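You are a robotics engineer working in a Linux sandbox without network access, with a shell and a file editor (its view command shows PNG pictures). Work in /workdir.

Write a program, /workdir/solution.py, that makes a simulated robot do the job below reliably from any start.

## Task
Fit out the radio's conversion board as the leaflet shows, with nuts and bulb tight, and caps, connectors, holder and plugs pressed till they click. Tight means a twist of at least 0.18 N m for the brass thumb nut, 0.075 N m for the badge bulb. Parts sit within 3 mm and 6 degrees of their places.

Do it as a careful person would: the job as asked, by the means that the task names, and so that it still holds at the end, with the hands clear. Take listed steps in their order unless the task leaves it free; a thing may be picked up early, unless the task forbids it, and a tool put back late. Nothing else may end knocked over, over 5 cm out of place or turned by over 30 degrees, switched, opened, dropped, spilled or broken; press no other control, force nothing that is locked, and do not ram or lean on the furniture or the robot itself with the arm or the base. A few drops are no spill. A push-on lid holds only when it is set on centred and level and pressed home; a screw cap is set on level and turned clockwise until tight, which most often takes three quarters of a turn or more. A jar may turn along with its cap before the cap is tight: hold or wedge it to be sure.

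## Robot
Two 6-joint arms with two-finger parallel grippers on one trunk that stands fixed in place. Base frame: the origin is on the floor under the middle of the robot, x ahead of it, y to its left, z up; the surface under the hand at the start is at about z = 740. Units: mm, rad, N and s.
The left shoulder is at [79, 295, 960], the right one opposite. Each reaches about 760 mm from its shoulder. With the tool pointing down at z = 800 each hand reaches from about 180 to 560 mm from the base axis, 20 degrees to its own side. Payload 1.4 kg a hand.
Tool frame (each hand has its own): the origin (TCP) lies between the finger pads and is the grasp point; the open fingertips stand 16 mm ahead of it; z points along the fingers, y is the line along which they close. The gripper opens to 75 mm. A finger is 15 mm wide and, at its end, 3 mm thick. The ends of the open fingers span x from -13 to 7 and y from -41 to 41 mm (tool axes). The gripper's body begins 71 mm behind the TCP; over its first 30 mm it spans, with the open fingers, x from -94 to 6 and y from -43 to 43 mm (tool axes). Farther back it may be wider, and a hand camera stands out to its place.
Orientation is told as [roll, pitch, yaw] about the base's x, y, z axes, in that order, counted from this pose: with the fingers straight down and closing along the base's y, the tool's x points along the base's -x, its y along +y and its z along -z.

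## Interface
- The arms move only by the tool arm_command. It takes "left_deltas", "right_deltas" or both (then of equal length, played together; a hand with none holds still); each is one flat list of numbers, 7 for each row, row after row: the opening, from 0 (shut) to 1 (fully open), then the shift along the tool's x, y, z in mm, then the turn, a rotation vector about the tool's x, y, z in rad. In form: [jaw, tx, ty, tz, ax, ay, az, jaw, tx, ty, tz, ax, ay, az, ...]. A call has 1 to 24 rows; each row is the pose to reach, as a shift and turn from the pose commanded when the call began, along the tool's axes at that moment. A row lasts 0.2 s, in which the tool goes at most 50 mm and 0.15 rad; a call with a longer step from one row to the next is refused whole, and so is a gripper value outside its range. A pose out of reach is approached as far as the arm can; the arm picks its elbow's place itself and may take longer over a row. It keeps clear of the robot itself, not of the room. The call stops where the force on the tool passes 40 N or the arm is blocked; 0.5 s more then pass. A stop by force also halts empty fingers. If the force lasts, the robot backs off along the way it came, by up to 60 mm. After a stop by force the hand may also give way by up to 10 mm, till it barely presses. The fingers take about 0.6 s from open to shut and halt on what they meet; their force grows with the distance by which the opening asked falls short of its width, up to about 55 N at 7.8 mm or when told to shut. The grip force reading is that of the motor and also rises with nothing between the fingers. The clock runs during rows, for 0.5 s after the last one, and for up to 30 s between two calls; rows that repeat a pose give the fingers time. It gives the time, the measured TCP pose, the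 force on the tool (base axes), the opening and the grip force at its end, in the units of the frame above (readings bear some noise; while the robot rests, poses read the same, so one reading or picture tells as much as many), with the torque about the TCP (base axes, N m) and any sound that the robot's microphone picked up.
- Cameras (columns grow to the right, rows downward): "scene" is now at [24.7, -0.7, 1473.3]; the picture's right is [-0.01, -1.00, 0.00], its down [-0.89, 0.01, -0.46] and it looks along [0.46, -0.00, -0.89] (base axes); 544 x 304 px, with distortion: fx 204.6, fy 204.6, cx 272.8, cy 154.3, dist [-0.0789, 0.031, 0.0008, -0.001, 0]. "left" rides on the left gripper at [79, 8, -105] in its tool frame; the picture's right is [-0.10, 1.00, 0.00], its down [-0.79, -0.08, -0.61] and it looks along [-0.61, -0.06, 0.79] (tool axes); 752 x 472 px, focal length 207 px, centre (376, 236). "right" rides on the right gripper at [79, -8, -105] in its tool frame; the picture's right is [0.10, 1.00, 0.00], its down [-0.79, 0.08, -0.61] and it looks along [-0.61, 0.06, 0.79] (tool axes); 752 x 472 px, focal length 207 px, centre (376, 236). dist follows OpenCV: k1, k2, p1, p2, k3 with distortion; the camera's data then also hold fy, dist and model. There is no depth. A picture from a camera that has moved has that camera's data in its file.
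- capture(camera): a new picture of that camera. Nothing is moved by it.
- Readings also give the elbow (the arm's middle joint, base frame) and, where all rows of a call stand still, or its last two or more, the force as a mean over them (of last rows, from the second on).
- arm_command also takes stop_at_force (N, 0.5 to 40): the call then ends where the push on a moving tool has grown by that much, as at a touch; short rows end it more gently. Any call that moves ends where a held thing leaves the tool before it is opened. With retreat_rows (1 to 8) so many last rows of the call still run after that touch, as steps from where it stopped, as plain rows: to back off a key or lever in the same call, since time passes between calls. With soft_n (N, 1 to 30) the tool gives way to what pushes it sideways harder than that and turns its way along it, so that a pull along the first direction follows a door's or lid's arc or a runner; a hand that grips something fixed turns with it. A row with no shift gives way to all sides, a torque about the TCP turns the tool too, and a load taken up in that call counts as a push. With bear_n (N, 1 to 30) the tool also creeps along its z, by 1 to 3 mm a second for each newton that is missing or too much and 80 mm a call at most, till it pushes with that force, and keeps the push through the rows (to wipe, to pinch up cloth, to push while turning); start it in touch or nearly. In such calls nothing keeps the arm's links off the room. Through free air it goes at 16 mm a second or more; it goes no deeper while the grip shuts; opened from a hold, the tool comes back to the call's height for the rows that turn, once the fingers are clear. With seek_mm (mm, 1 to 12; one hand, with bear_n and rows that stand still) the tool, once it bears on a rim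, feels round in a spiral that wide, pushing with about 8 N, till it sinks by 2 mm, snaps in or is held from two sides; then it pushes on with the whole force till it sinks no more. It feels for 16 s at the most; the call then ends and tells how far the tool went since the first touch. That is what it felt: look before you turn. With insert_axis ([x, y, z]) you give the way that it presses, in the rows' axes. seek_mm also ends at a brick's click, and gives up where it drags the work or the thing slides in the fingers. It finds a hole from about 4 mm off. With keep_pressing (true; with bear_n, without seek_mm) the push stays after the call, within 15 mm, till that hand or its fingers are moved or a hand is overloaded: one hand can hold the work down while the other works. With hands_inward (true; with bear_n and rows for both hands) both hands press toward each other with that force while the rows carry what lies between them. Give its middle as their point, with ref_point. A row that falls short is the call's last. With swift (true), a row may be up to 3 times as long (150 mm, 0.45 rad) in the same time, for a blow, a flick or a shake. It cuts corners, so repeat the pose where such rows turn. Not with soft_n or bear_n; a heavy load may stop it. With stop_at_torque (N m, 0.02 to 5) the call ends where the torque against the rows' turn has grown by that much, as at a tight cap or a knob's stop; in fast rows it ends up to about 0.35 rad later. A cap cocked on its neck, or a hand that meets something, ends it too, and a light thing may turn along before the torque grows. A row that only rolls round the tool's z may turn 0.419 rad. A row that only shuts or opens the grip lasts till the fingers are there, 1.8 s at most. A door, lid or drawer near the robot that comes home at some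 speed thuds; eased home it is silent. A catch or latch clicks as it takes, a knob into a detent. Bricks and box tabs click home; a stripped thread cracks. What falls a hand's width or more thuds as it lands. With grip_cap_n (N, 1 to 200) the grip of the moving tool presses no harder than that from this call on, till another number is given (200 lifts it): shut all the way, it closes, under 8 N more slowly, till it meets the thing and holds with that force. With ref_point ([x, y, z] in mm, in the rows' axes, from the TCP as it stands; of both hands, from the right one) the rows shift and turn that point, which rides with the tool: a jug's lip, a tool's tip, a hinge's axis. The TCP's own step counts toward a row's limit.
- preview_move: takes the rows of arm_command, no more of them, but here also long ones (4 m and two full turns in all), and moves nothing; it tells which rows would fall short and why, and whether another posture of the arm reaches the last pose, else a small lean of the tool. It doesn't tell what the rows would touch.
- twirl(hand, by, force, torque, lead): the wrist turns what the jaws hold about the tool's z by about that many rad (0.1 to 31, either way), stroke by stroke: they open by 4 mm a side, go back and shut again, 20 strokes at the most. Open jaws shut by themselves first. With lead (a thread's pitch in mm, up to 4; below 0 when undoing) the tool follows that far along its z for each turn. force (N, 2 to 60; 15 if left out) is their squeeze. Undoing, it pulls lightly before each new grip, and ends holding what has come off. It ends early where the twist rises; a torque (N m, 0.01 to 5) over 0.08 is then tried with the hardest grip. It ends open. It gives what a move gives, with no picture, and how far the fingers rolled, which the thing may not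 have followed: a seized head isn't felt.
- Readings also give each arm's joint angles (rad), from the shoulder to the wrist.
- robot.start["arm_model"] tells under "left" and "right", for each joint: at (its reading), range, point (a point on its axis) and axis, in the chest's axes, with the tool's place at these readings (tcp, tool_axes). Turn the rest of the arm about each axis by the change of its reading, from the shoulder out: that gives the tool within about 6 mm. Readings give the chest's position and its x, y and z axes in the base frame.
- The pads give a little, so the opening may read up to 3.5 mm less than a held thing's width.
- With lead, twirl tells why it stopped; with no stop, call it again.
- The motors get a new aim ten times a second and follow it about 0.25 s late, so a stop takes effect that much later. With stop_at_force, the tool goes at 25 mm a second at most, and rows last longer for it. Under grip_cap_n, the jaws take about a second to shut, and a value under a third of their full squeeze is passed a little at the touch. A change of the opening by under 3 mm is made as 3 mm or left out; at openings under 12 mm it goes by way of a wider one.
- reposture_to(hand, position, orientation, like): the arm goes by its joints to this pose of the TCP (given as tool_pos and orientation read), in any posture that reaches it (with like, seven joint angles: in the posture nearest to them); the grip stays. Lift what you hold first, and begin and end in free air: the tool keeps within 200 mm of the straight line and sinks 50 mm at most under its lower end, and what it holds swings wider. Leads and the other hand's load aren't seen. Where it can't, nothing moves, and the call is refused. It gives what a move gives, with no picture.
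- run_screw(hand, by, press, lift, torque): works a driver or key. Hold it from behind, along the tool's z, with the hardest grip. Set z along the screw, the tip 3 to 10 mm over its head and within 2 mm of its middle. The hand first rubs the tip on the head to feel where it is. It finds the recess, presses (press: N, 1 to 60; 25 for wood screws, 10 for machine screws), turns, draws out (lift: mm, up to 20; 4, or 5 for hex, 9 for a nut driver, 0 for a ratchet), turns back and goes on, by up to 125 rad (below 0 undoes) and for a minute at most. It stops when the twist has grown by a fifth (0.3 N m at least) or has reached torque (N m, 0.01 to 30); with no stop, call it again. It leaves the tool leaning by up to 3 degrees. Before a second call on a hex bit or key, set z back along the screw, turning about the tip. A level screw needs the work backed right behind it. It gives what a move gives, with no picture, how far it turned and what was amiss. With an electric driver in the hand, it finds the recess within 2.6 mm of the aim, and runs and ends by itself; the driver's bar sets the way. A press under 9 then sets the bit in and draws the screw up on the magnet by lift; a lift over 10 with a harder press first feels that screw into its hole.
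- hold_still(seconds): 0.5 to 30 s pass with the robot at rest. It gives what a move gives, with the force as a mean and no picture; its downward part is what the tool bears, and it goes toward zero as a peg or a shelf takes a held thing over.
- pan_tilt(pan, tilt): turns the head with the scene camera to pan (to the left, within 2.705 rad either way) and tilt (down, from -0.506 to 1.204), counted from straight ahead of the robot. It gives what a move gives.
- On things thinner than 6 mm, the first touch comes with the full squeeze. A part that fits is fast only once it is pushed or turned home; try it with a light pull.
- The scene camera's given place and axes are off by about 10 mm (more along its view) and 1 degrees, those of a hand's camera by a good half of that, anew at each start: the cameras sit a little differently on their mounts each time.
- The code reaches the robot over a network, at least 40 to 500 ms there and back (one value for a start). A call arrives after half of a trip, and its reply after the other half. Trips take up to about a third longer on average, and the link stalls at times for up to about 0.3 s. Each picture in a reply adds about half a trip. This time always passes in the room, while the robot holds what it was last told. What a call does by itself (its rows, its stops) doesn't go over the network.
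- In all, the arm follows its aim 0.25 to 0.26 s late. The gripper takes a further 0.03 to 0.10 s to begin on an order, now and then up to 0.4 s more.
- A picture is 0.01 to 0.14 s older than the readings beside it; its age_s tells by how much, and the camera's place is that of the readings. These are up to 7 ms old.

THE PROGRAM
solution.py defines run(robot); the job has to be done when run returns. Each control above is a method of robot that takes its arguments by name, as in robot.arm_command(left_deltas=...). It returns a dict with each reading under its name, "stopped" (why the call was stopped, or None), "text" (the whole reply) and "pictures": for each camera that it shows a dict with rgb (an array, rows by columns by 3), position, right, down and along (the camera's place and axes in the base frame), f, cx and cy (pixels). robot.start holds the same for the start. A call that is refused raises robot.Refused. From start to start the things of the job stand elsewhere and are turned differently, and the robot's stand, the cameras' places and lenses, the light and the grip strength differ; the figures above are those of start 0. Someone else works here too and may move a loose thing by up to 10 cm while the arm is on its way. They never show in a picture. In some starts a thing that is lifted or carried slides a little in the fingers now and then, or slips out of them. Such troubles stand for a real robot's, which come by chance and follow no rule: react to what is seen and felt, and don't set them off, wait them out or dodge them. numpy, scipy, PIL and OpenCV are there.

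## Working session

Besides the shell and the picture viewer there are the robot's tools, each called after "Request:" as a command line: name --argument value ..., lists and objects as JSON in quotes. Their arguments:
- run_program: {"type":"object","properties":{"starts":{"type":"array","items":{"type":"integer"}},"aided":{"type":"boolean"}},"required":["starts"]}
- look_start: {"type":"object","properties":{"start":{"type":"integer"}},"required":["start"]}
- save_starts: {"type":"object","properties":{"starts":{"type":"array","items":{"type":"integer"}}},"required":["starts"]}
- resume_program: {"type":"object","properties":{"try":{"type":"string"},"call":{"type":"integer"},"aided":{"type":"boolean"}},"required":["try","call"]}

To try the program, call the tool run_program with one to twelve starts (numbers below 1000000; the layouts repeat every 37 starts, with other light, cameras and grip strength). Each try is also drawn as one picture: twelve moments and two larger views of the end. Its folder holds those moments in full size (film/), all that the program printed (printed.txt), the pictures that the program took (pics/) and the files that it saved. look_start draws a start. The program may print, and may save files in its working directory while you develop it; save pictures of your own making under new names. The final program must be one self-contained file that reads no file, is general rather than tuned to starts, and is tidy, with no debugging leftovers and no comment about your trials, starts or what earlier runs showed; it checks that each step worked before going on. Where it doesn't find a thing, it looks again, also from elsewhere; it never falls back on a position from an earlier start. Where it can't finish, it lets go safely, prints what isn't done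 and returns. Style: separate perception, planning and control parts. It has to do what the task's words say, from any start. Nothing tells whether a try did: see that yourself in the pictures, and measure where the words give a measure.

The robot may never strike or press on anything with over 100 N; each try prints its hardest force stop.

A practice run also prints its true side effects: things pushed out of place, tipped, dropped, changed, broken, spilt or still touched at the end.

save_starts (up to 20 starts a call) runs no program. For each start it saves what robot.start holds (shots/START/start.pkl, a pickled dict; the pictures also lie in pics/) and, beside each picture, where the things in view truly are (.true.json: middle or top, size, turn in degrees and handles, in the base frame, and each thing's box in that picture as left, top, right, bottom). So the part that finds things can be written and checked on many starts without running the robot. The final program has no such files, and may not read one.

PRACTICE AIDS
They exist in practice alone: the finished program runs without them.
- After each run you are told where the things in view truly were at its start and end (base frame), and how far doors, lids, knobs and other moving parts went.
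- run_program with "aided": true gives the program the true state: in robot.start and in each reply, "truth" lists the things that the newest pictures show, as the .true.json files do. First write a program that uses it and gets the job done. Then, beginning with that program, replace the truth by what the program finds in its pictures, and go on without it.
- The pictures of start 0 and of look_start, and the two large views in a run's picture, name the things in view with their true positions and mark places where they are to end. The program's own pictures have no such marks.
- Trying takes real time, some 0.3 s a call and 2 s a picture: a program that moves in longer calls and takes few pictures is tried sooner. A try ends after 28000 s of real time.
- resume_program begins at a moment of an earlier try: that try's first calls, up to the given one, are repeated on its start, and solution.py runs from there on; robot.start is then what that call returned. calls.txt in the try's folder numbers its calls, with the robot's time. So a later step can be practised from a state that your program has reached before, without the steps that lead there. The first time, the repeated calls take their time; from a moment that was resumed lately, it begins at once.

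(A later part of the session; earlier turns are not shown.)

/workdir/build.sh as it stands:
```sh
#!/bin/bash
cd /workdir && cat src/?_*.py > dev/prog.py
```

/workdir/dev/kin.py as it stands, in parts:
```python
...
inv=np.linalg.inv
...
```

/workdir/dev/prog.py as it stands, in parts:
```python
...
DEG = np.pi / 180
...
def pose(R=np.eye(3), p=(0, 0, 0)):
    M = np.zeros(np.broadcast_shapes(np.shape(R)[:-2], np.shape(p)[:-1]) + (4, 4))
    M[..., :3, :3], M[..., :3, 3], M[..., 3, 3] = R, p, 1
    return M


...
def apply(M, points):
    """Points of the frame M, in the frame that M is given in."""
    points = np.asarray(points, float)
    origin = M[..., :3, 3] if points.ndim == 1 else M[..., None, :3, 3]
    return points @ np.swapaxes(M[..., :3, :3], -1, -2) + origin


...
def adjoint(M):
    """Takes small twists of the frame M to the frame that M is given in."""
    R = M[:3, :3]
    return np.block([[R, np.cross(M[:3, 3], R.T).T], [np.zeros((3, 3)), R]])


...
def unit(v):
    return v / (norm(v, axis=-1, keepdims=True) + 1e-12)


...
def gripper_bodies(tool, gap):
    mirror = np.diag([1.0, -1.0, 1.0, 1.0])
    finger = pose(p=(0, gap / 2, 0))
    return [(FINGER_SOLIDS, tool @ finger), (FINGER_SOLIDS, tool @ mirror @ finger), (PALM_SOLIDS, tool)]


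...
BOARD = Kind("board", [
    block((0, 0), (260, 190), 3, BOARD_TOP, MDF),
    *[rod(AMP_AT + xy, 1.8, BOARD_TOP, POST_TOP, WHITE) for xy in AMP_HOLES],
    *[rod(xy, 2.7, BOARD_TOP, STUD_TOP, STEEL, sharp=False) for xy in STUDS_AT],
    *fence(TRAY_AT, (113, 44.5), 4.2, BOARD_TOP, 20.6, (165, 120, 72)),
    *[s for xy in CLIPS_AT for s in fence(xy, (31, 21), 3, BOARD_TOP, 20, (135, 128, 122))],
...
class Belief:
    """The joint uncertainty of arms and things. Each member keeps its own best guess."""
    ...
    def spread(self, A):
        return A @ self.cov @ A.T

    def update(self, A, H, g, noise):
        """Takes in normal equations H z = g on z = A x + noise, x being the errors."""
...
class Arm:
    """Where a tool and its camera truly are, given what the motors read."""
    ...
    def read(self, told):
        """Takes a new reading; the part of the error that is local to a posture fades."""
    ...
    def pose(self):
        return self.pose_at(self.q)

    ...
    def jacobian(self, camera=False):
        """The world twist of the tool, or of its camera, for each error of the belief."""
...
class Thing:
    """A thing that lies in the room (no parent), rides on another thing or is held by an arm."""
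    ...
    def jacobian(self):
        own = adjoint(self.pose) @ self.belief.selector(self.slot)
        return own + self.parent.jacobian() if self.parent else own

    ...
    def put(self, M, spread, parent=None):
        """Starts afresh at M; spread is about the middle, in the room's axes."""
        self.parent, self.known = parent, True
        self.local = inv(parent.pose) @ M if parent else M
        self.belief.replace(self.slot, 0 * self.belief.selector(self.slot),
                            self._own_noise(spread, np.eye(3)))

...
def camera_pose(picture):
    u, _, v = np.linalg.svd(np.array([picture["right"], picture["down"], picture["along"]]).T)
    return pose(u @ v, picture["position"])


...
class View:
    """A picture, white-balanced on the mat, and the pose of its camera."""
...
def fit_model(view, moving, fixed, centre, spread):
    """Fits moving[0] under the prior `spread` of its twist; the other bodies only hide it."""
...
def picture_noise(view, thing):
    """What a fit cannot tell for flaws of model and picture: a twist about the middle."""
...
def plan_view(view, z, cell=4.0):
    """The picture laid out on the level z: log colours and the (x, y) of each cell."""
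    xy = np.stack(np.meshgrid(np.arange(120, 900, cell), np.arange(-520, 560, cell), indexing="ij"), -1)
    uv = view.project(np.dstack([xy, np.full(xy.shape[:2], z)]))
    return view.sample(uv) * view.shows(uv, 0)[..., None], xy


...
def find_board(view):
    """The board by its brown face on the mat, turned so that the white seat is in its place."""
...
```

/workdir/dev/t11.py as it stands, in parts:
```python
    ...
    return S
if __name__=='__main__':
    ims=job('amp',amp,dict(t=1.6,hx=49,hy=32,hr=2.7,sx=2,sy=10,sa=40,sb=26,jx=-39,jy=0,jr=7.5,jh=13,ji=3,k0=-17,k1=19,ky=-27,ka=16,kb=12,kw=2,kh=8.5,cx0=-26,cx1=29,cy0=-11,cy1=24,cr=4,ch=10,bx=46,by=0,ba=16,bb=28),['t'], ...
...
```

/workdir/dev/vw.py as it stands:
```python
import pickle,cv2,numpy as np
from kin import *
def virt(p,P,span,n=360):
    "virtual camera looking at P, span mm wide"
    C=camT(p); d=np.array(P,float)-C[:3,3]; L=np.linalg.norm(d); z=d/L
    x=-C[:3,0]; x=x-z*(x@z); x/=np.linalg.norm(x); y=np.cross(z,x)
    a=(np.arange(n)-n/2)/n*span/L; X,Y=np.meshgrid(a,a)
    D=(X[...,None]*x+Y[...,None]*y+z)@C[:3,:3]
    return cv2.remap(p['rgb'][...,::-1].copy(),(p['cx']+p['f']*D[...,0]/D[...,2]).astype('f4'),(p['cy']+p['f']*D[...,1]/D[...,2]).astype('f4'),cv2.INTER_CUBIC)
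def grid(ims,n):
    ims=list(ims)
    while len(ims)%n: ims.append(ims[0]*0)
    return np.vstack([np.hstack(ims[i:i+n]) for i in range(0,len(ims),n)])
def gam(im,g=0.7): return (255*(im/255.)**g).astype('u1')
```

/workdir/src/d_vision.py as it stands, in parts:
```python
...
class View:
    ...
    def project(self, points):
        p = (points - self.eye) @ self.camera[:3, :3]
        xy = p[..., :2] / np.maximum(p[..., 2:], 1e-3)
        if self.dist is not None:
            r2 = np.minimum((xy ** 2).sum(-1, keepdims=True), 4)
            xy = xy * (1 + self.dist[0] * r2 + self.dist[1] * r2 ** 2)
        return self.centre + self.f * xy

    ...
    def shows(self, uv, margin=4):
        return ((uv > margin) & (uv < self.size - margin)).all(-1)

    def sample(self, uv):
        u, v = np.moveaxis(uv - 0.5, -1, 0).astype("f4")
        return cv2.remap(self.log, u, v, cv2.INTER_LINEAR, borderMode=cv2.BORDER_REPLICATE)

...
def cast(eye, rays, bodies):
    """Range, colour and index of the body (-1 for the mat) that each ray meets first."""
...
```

```bash
cd /workdir/dev && export OMP_NUM_THREADS=1 OPENBLAS_NUM_THREADS=1 && cat > u1.py <<'E'
from prog import *
import pickle
from vw import grid,gam
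ims=[]
for s in (14,1,3,6,12,17):
    st,p,out=pickle.load(open(f'../runs/009_start{s}/data.pkl','rb'))
    if s==14:
        v=View(p,camera_pose(p)); im=np.zeros((472,752,3),'u1'); im[:304,:544]=p['rgb'][...,::-1]; pl=(np.exp(plan_view(v,740)[0])-20).clip(0,255).astype('u1')[::-1,::-1,::-1]; im[-195:,-270:]=pl; ims.append(im); continue
    d=[d for d in out if d['tag']=='survey1'][s%2]; v=View(d['p'],camera_pose(d['p']))
    ims.append((np.exp(v.log)-20).clip(0,255).astype('u1')[::-1,::-1,::-1])
cv2.imwrite('../v/a.png',grid(ims,2))
E
python3 u1.py
```

```text
(no output)
```

View /workdir/v/a.png

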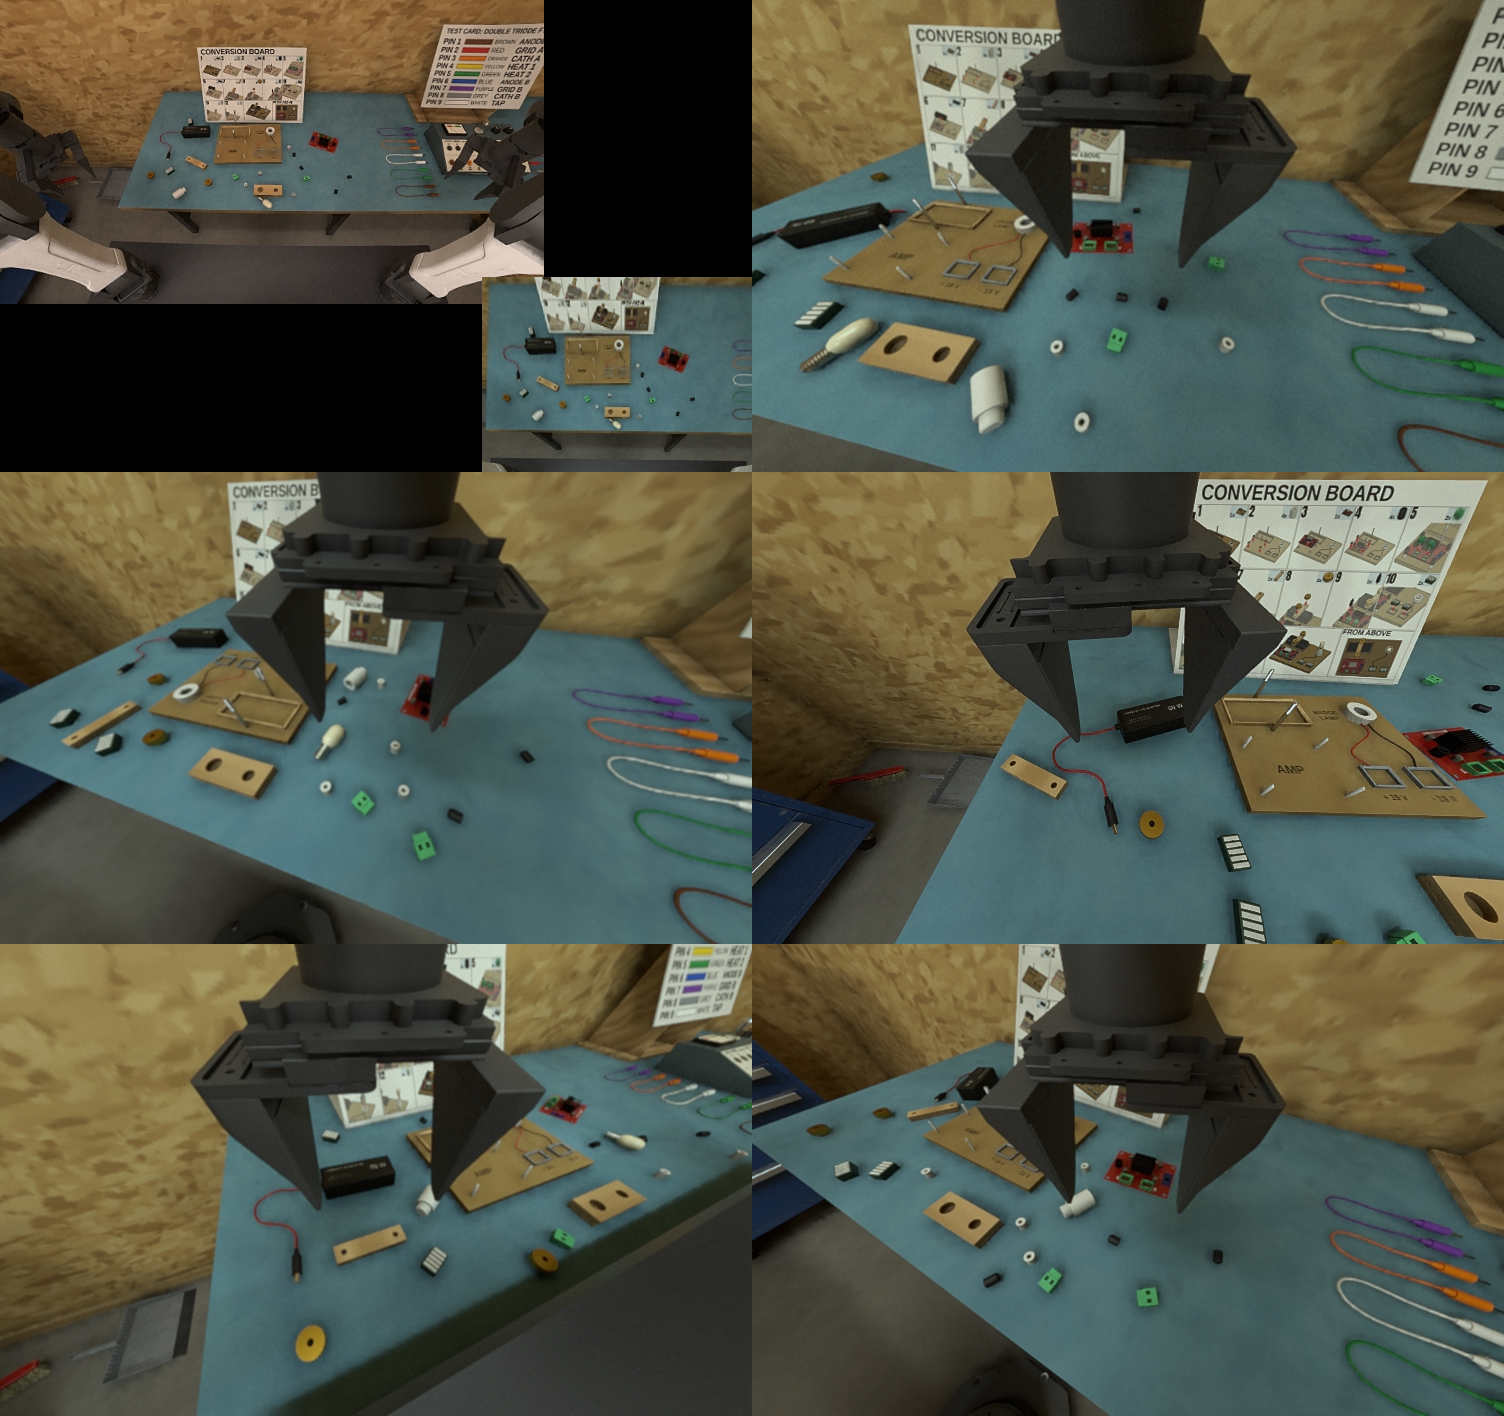

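```bash
cd /workdir/dev && export OMP_NUM_THREADS=1 OPENBLAS_NUM_THREADS=1 && cat > u2.py <<'E'
from prog import *
import pickle,time,json,glob,sys
from vw import grid,gam
np.set_printoptions(precision=2,suppress=True,linewidth=170)
def truth(s):
    T={}
    for f in glob.glob(f'../shots/{s}/pics/*.true.json'):
        t=json.load(open(f)); t=t if isinstance(t,list) else t['things']
        for x in t: T[(x['name'],tuple(x['centre']))]=x
    return list(T.values())
def calib(s,verbose=False,BOARD=BOARD):
    st,p,out=pickle.load(open(f'../runs/009_start{s}/data.pkl','rb')); bel=Belief(); arms={h:Arm(bel,h,st) for h in ('left','right')}
    b=Thing(bel,BOARD); b.put(find_board(View(p,camera_pose(p)))[1],[15,15,.05,1e-4,1e-4,.04]); res=[]
    for d in out:
        a=arms[d['h']]; a.read(camera_pose(d['p'])@inv(a.told_mount)); v=View(d['p'],a.pose@a.mount); t=time.time()
        A=adjoint(pose(p=-b.middle))@(b.jacobian()-a.jacobian(True)); N=picture_noise(v,b)
        f=fit_model(v,[b.body],gripper_bodies(a.pose,a.gap),b.middle,bel.spread(A)+N)
        if f and f.share>.5 and f.surprise<60: bel.update(A,f.H,f.g,N)
        if verbose: print(d['h'],d['tag'],f and (f.count,round(f.share,2),round(f.surprise,1),f.move*[1,1,1,57,57,57]),round(time.time()-t,2))
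        res.append(f and f'{f.share:.2f}/{f.surprise:.0f}'); v.camera=a.pose@a.mount; d['v']=v; d['tool']=a.pose; d['B']=b.pose
    if not verbose: print(s,*res)
    return out,arms,b
if __name__=='__main__':
    calib(0,True); R={}
    for s in (0,1,3,4,6,9,12,14,17,18):
        out,arms,b=calib(s); print('   ',b.pose[:2,3]-[t for t in truth(s) if 'board' in t['name']][0]['centre'][:2])
        for a in arms.values(): e=a.errors; print('   ',e[:6]/DEG,e[6:9],e[9:12]/DEG,e[12:15],e[15:20]/DEG)
        R[s]=[dict(tag=d['tag'],h=d['h'],C=d['v'].camera,tool=d['tool'],B=d['B']) for d in out]
    pickle.dump(R,open('cal9.pkl','wb'))
E
python3 u2.py
```

```text
left board0 (606, np.float64(0.94), np.float64(3.9), array([ -2.09, -11.05,  -3.12,  -2.18,   3.17,   3.09])) 0.13
left board1 (607, np.float64(0.85), np.float64(6.4), array([  4.28, -11.36,   0.33,  -0.31,  -0.43,  -0.07])) 0.05
left board2 (581, np.float64(0.71), np.float64(4.9), array([-2.61, -0.13,  0.08, -0.37, -0.19,  0.06])) 0.03
left board3 (661, np.float64(0.85), np.float64(6.7), array([ 2.23, -2.88,  0.55, -0.04, -0.18, -0.16])) 0.03
left survey0 (387, np.float64(0.94), np.float64(4.1), array([ 0.04,  1.53, -0.09,  0.1 ,  0.26,  0.14])) 0.01
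left survey1 (453, np.float64(0.89), np.float64(5.6), array([-1.2 , -0.74, -0.56,  0.34, -0.03, -0.21])) 0.02
left survey2 (276, np.float64(0.71), np.float64(1.4), array([ 0.22,  0.22,  0.3 ,  0.02, -0.07, -0.12])) 0.01
left survey3 (142, np.float64(0.67), np.float64(0.7), array([-0.03,  0.15, -0.33,  0.07, -0.04, -0.07])) 0.01
left close0 (336, np.float64(0.77), np.float64(3.1), array([ 0.72,  0.87, -0.45,  0.09, -0.01,  0.13])) 0.01
left close1 (336, np.float64(0.74), np.float64(2.3), array([-0.49,  0.49, -0.34,  0.03,  0.01, -0.12])) 0.02
right board0 (626, np.float64(0.9), np.float64(7.9), array([-6.37, -9.12,  4.05,  2.38, -0.5 , -5.59])) 0.12
right board3 (734, np.float64(0.79), np.float64(6.9), array([ 0.71,  0.08,  3.07,  0.32, -0.1 , -0.19])) 0.03
right survey0 (540, np.float64(0.89), np.float64(6.8), array([-2.5 ,  1.41, -1.61, -0.05,  0.18,  0.39])) 0.02
right survey1 (282, np.float64(0.8), np.float64(3.9), array([-0.09,  0.53, -2.9 , -0.43,  0.08,  0.26])) 0.01
right survey2 (477, np.float64(0.77), np.float64(6.1), array([ 0.63,  2.69, -0.53, -0.14, -0.18, -0.02])) 0.02
right survey3 (431, np.float64(0.89), np.float64(1.4), array([ 1.18, -0.18, -0.58, -0.13, -0.11, -0.08])) 0.02
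right close0 (298, np.float64(0.76), np.float64(6.6), array([ 0.31, -1.53, -0.61,  0.18,  0.08, -0.06])) 0.01
right close1 (475, np.float64(0.69), np.float64(4.4), array([-1.1 ,  0.79, -0.56, -0.1 ,  0.02,  0.09])) 0.01
0 0.94/4 0.85/6 0.71/5 0.85/7 0.94/4 0.89/6 0.71/1 0.67/1 0.77/3 0.74/2 0.90/8 0.79/7 0.89/7 0.80/4 0.77/6 0.89/1 0.76/7 0.69/4
    [-0.75  0.85]
    [ 0.79  0.54 -0.03 -1.35  2.48 -2.  ] [-7.9  -1.99  0.41] [ 0.25 -0.63 -0.07] [3.16 6.73 3.34] [-0.26  0.13  0.2   0.05  0.06]
    [ 0.09  1.17 -0.24  1.68 -0.45 -4.05] [4.89 4.12 0.84] [-0.23 -0.84  0.02] [-0.81  1.34 -2.22] [-0.07  0.08  0.06  0.05  0.05]
1 0.80/1 0.75/3 0.90/4 0.84/4 0.64/5 0.79/2 0.76/5 0.67/2 0.28/6 0.20/7 0.73/2 0.89/6 0.72/8 0.82/6 0.81/5 0.66/17
    [12.17  5.5 ]
    [-0.72  0.68 -0.28 -1.74 -1.76 -2.9 ] [0.88 1.05 0.62] [ 0.22 -0.46  0.04] [ 1.58  2.24 -2.08] [-0.13 -0.02  0.01  0.06  0.06]
    [ 0.58 -0.03 -0.01 -3.22  0.63  3.17] [-1.01 -1.23  1.47] [-0.41  0.14  0.02] [-2.28  5.88 -1.  ] [-0.07 -0.12  0.09  0.06  0.05]
3 0.89/7 0.86/42 0.79/19 0.80/9 0.85/8 0.90/3 0.77/4 0.79/24 0.85/4 0.75/7 0.82/4 0.68/6 0.81/11 0.85/5 0.69/2 0.73/2 0.79/8 0.66/3
    [4.16 3.69]
    [-1.14  0.68  0.92 -4.07 -2.33 -4.39] [-10.27   2.21   2.82] [ 0.29 -0.99  0.04] [-4.17 -0.12 -7.34] [-0.29 -0.07  0.04  0.05  0.08]
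    [-0.55  1.36 -0.05  0.58 -2.4   0.86] [ 6.12 -1.65  0.27] [-0.39 -0.99 -0.01] [-1.48 -1.06 -4.81] [-0.11  0.06  0.13  0.09  0.06]
4 0.95/4 0.83/5 0.56/10 0.87/19 0.91/11 0.90/16 0.57/10 0.76/6 0.59/9 0.75/19 0.84/2 0.72/2 0.84/10 0.80/8 0.71/10 0.81/3 0.73/8 0.71/5
    [-3.42 10.4 ]
    [-0.47  1.39 -1.21  4.3   1.79 -0.82] [ 2.49  0.02 -3.54] [ 0.3  -0.72 -0.03] [ 2.3   1.17 -4.79] [ 0.36  0.01  0.12 -0.14  0.26]
    [ 1.33  0.84  0.2  -1.82 -1.2  -0.83] [-0.65 -0.84  3.08] [-0.3  -0.55  0.08] [-6.1  -1.76  5.9 ] [0.13 0.04 0.17 0.06 0.05]
6 0.86/5 0.80/13 0.71/15 0.81/16 0.88/5 0.90/8 0.68/10 0.81/1 0.80/5 0.67/12 0.84/5 0.72/10 0.82/7 0.73/3 0.74/5 0.79/2 0.76/8 0.64/4
    [-6.96  8.72]
    [-1.16  0.86 -0.29  2.48 -1.24 -4.96] [-2.9  -1.06 -0.65] [ 0.13 -0.46  0.05] [ 4.05  4.48 -4.69] [-0.5   0.15  0.16 -0.05  0.16]
    [ 1.47  0.62  0.54 -0.17  1.41  0.43] [3.69 1.59 3.23] [-0.2  -0.51  0.06] [-1.18  5.25 -1.04] [ 0.06 -0.04 -0.03  0.07  0.03]
9 0.33/11 0.23/5 0.58/3 0.78/16 0.87/9 0.40/8 0.18/5 0.43/17 0.30/5 0.12/8 0.92/2 0.82/3 0.85/5 0.84/5 0.78/5 0.87/3 0.78/2 0.78/4
    [-4.62 -4.6 ]
    [ 0.2   2.29 -1.62  2.97 -0.2  -1.12] [-1.51  2.14  2.86] [ 0.59  0.28 -0.02] [-1.85 -0.92 -8.33] [-0.65 -0.32 -0.18  0.06  0.08]
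    [ 0.17  0.36 -0.11  1.3   0.92 -1.06] [ 0.16 -2.24 -0.62] [-0.44 -0.36  0.01] [-5.58  1.68 -7.11] [-0.18 -0.03  0.13  0.08  0.06]
12 0.87/1 0.69/5 0.84/7 0.92/4 0.83/2 0.76/8 0.91/2 0.80/2 0.75/4 0.79/7 0.75/1 0.82/5 0.72/3 0.78/10 0.78/4 0.68/5 0.62/1 0.61/5
    [-2.04  3.25]
    [-0.53  0.75  0.32  2.23 -0.38 -1.9 ] [ 3.69  1.93 -2.19] [ 0.03 -1.15 -0.  ] [2.54 2.13 3.45] [ 0.13 -0.48 -0.36  0.07  0.01]
    [ 1.11  0.23  0.2  -2.05  1.61  2.83] [-4.67 -1.52  1.56] [-0.14 -0.17  0.08] [ 2.3  -6.03  0.99] [0.39 0.06 0.11 0.03 0.01]
14 0.37/8 0.13/10 0.87/3 0.86/3 0.66/11 0.72/1 0.83/4 0.75/1 0.84/3 0.73/3 0.83/11 0.88/8 0.78/7 0.84/4 0.78/8 0.77/4
    [-2.05  0.21]
    [ 0.4   0.06  0.6  -0.23  0.95  2.31] [-1.03  0.45 -1.05] [ 0.05 -0.22 -0.02] [ 3.84  1.03 -5.25] [-0.08  0.11 -0.05  0.07  0.06]
    [-0.9   1.15  0.89 -0.05 -2.7   2.8 ] [-1.27 -1.77  3.  ] [-0.46 -1.32 -0.02] [-1.58  0.65 -3.75] [-0.02 -0.01  0.1   0.07  0.02]
17 0.35/15 0.18/3 0.85/4 0.86/3 0.69/12 0.79/2 0.82/2 0.69/6 0.89/5 0.41/10 0.17/2 0.20/4 0.83/2 0.24/2 0.07/0 0.19/8
    [-8.14  1.96]
    [ 0.54  0.97 -0.61  2.35  1.64 -1.91] [-2.81 -0.48 -0.03] [ 0.04 -0.59 -0.03] [ 2.81  4.36 -8.66] [-0.13 -0.06 -0.08  0.08  0.07]
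    [ 0.07 -0.09  0.54  4.26  1.01 -1.09] [0.71 0.37 0.99] [-0.16 -0.29  0.  ] [ 0.33  1.6  -1.29] [ 0.13  0.01 -0.03  0.07  0.06]
18 0.81/1 0.78/2 0.87/4 0.91/3 0.75/4 0.87/1 0.86/11 0.81/3 0.91/2 0.79/8 0.79/9 0.80/3 0.87/6 0.82/3 0.70/4 0.74/2 0.73/4 0.73/3
    [ 4.89 -2.57]
    [-0.5   0.69 -0.05 -0.98 -2.02 -0.6 ] [ 0.02 -0.52  0.49] [ 0.29 -0.58  0.01] [-2.13  1.77 -0.1 ] [-0.03 -0.04  0.03  0.06  0.06]
    [ 0.31  0.49  0.55 -1.73  1.74  0.11] [0.46 1.53 1.22] [-0.11 -0.83  0.02] [-1.7  -0.19  6.38] [ 0.27  0.39  0.36  0.07 -0.04]
```

```bash
cd /workdir/dev && export OMP_NUM_THREADS=1 OPENBLAS_NUM_THREADS=1 && cat > u3.py <<'E'
from u2 import *
R=pickle.load(open('cal9.pkl','rb')); S={}; pts=[]
for s in (0,3,4,6,12,18):
    st,p,out=pickle.load(open(f'../runs/009_start{s}/data.pkl','rb')); T=truth(s); b=[t for t in T if 'board' in t['name']][0]
    for d,c in zip(out,R[s]):
        if c['tag']=='board0': continue
        v=View(d['p'],c['C']); rgb=d['p']['rgb'].astype('f4'); r,g,bb=(co:=rgb[::4,::4].reshape(-1,3)).T
        teal=co[(g>1.15*r)&(bb>1.15*r)&(abs(bb-g)<.25*g)&(g>45)]; m=np.median(teal,0); S.setdefault('ref',[]).append(m); v.log=rgb*(np.array([70,104,110])/m).astype('f4')
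        G=gripper_bodies(c['tool'],75); off=c['B'][:3,3]-[*b['centre'][:2],740]
        def add(n,P):
            P=np.array(P,float); uv=v.project(P); L=norm(P-v.eye)
            if v.shows(uv) and L<380 and cast(v.eye,unit(P-v.eye)[None],G)[2][0]<0: S.setdefault(n,[]).append(v.sample(uv[None,None])[0,0])
        for t in T:
            n=t['name'].split()[-1]; M=pose(rot('z',t['yaw']*DEG),np.array([*t['centre'][:2],740])+off)
            for nm,P in {'board':[('mdf',(20,-10,15)),('mdf',(-60,-20,15)),('seat',(86,64,27)),('seat',(73,50,27))],'module':[('red',(0,-17,2)),('red',(-38,22,2)),('sink',(0,9,23))],'supply':[('psu',(10,-10,32))],'bar':[('bar',(0,0,12))],'cap':[('cap',(0,0,8))],'block':[('term',(0,0,13))],'nut':[('nut',(7,0,15))],'spacer':[('spacer',(4,0,14))]}.get(n,[]): add(nm,apply(M,P))
        for xy in np.random.default_rng(0).uniform([-150,-400],[120,300],(40,2)):
            if max(abs(xy[0])-115,abs(xy[1])-150)>0: add('mat',c['B'][:3,3]+[*xy,0])
for n,a in S.items():
    a=np.array(a); L=np.log(a+8); F=np.c_[L[:,0]-L[:,1],L[:,2]-L[:,1],L[:,1]]
    print(n,len(a),np.median(a,0).round(),'r-g',np.percentile(F[:,0],[5,25,50,75,95]),'b-g',np.percentile(F[:,1],[5,25,50,75,95]),'g',np.percentile(a[:,1],[5,25,50,75,95]).round())
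E
python3 u3.py
```

```text
ref 97 [ 81. 103. 103.] r-g [-0.26 -0.24 -0.23 -0.21 -0.2 ] b-g [-0.02 -0.01  0.    0.02  0.04] g [ 92.  98. 103. 109. 117.]
mdf 110 [113.  98.  55.] r-g [0.11 0.13 0.14 0.15 0.17] b-g [-0.55 -0.52 -0.51 -0.49 -0.47] g [ 74.  88.  98. 104. 110.]
seat 92 [175. 187. 174.] r-g [-0.08 -0.07 -0.06 -0.05 -0.03] b-g [-0.12 -0.09 -0.08 -0.07 -0.05] g [144. 174. 187. 196. 206.]
red 60 [87. 26. 14.] r-g [0.01 0.85 1.02 1.11 1.29] b-g [-0.56 -0.47 -0.39 -0.32 -0.1 ] g [ 7. 22. 26. 31. 46.]
sink 31 [10. 10.  8.] r-g [-0.02  0.02  0.05  0.12  0.4 ] b-g [-0.26 -0.13 -0.09 -0.05 -0.01] g [ 2.  5. 10. 13. 20.]
spacer 107 [151. 163. 152.] r-g [-0.36 -0.09 -0.07 -0.06 -0.04] b-g [-0.11 -0.08 -0.06 -0.04  0.06] g [ 99. 124. 163. 190. 209.]
bar 37 [134. 113.  70.] r-g [-0.06  0.13  0.15  0.16  0.19] b-g [-0.49 -0.46 -0.43 -0.38 -0.14] g [ 69. 104. 113. 119. 132.]
term 66 [ 76. 151. 100.] r-g [-0.83 -0.69 -0.66 -0.62 -0.56] b-g [-0.58 -0.42 -0.39 -0.36 -0.3 ] g [ 84. 129. 151. 163. 177.]
nut 72 [102.  75.  15.] r-g [0.1  0.2  0.27 0.3  0.35] b-g [-1.64 -1.4  -1.21 -1.04 -0.71] g [ 59.  67.  75.  83. 164.]
mat 900 [ 68. 100. 105.] r-g [-0.4  -0.37 -0.36 -0.32  0.22] b-g [-0.24  0.01  0.04  0.06  0.08] g [ 15.  86. 100. 110. 124.]
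psu 28 [29. 28. 22.] r-g [-0.03 -0.    0.02  0.03  0.07] b-g [-0.29 -0.24 -0.2  -0.18 -0.13] g [23. 25. 28. 32. 35.]
cap 94 [32. 33. 32.] r-g [-0.32 -0.08 -0.06 -0.03  0.02] b-g [-0.1  -0.04 -0.02  0.01  0.07] g [18. 25. 33. 46. 54.]
```

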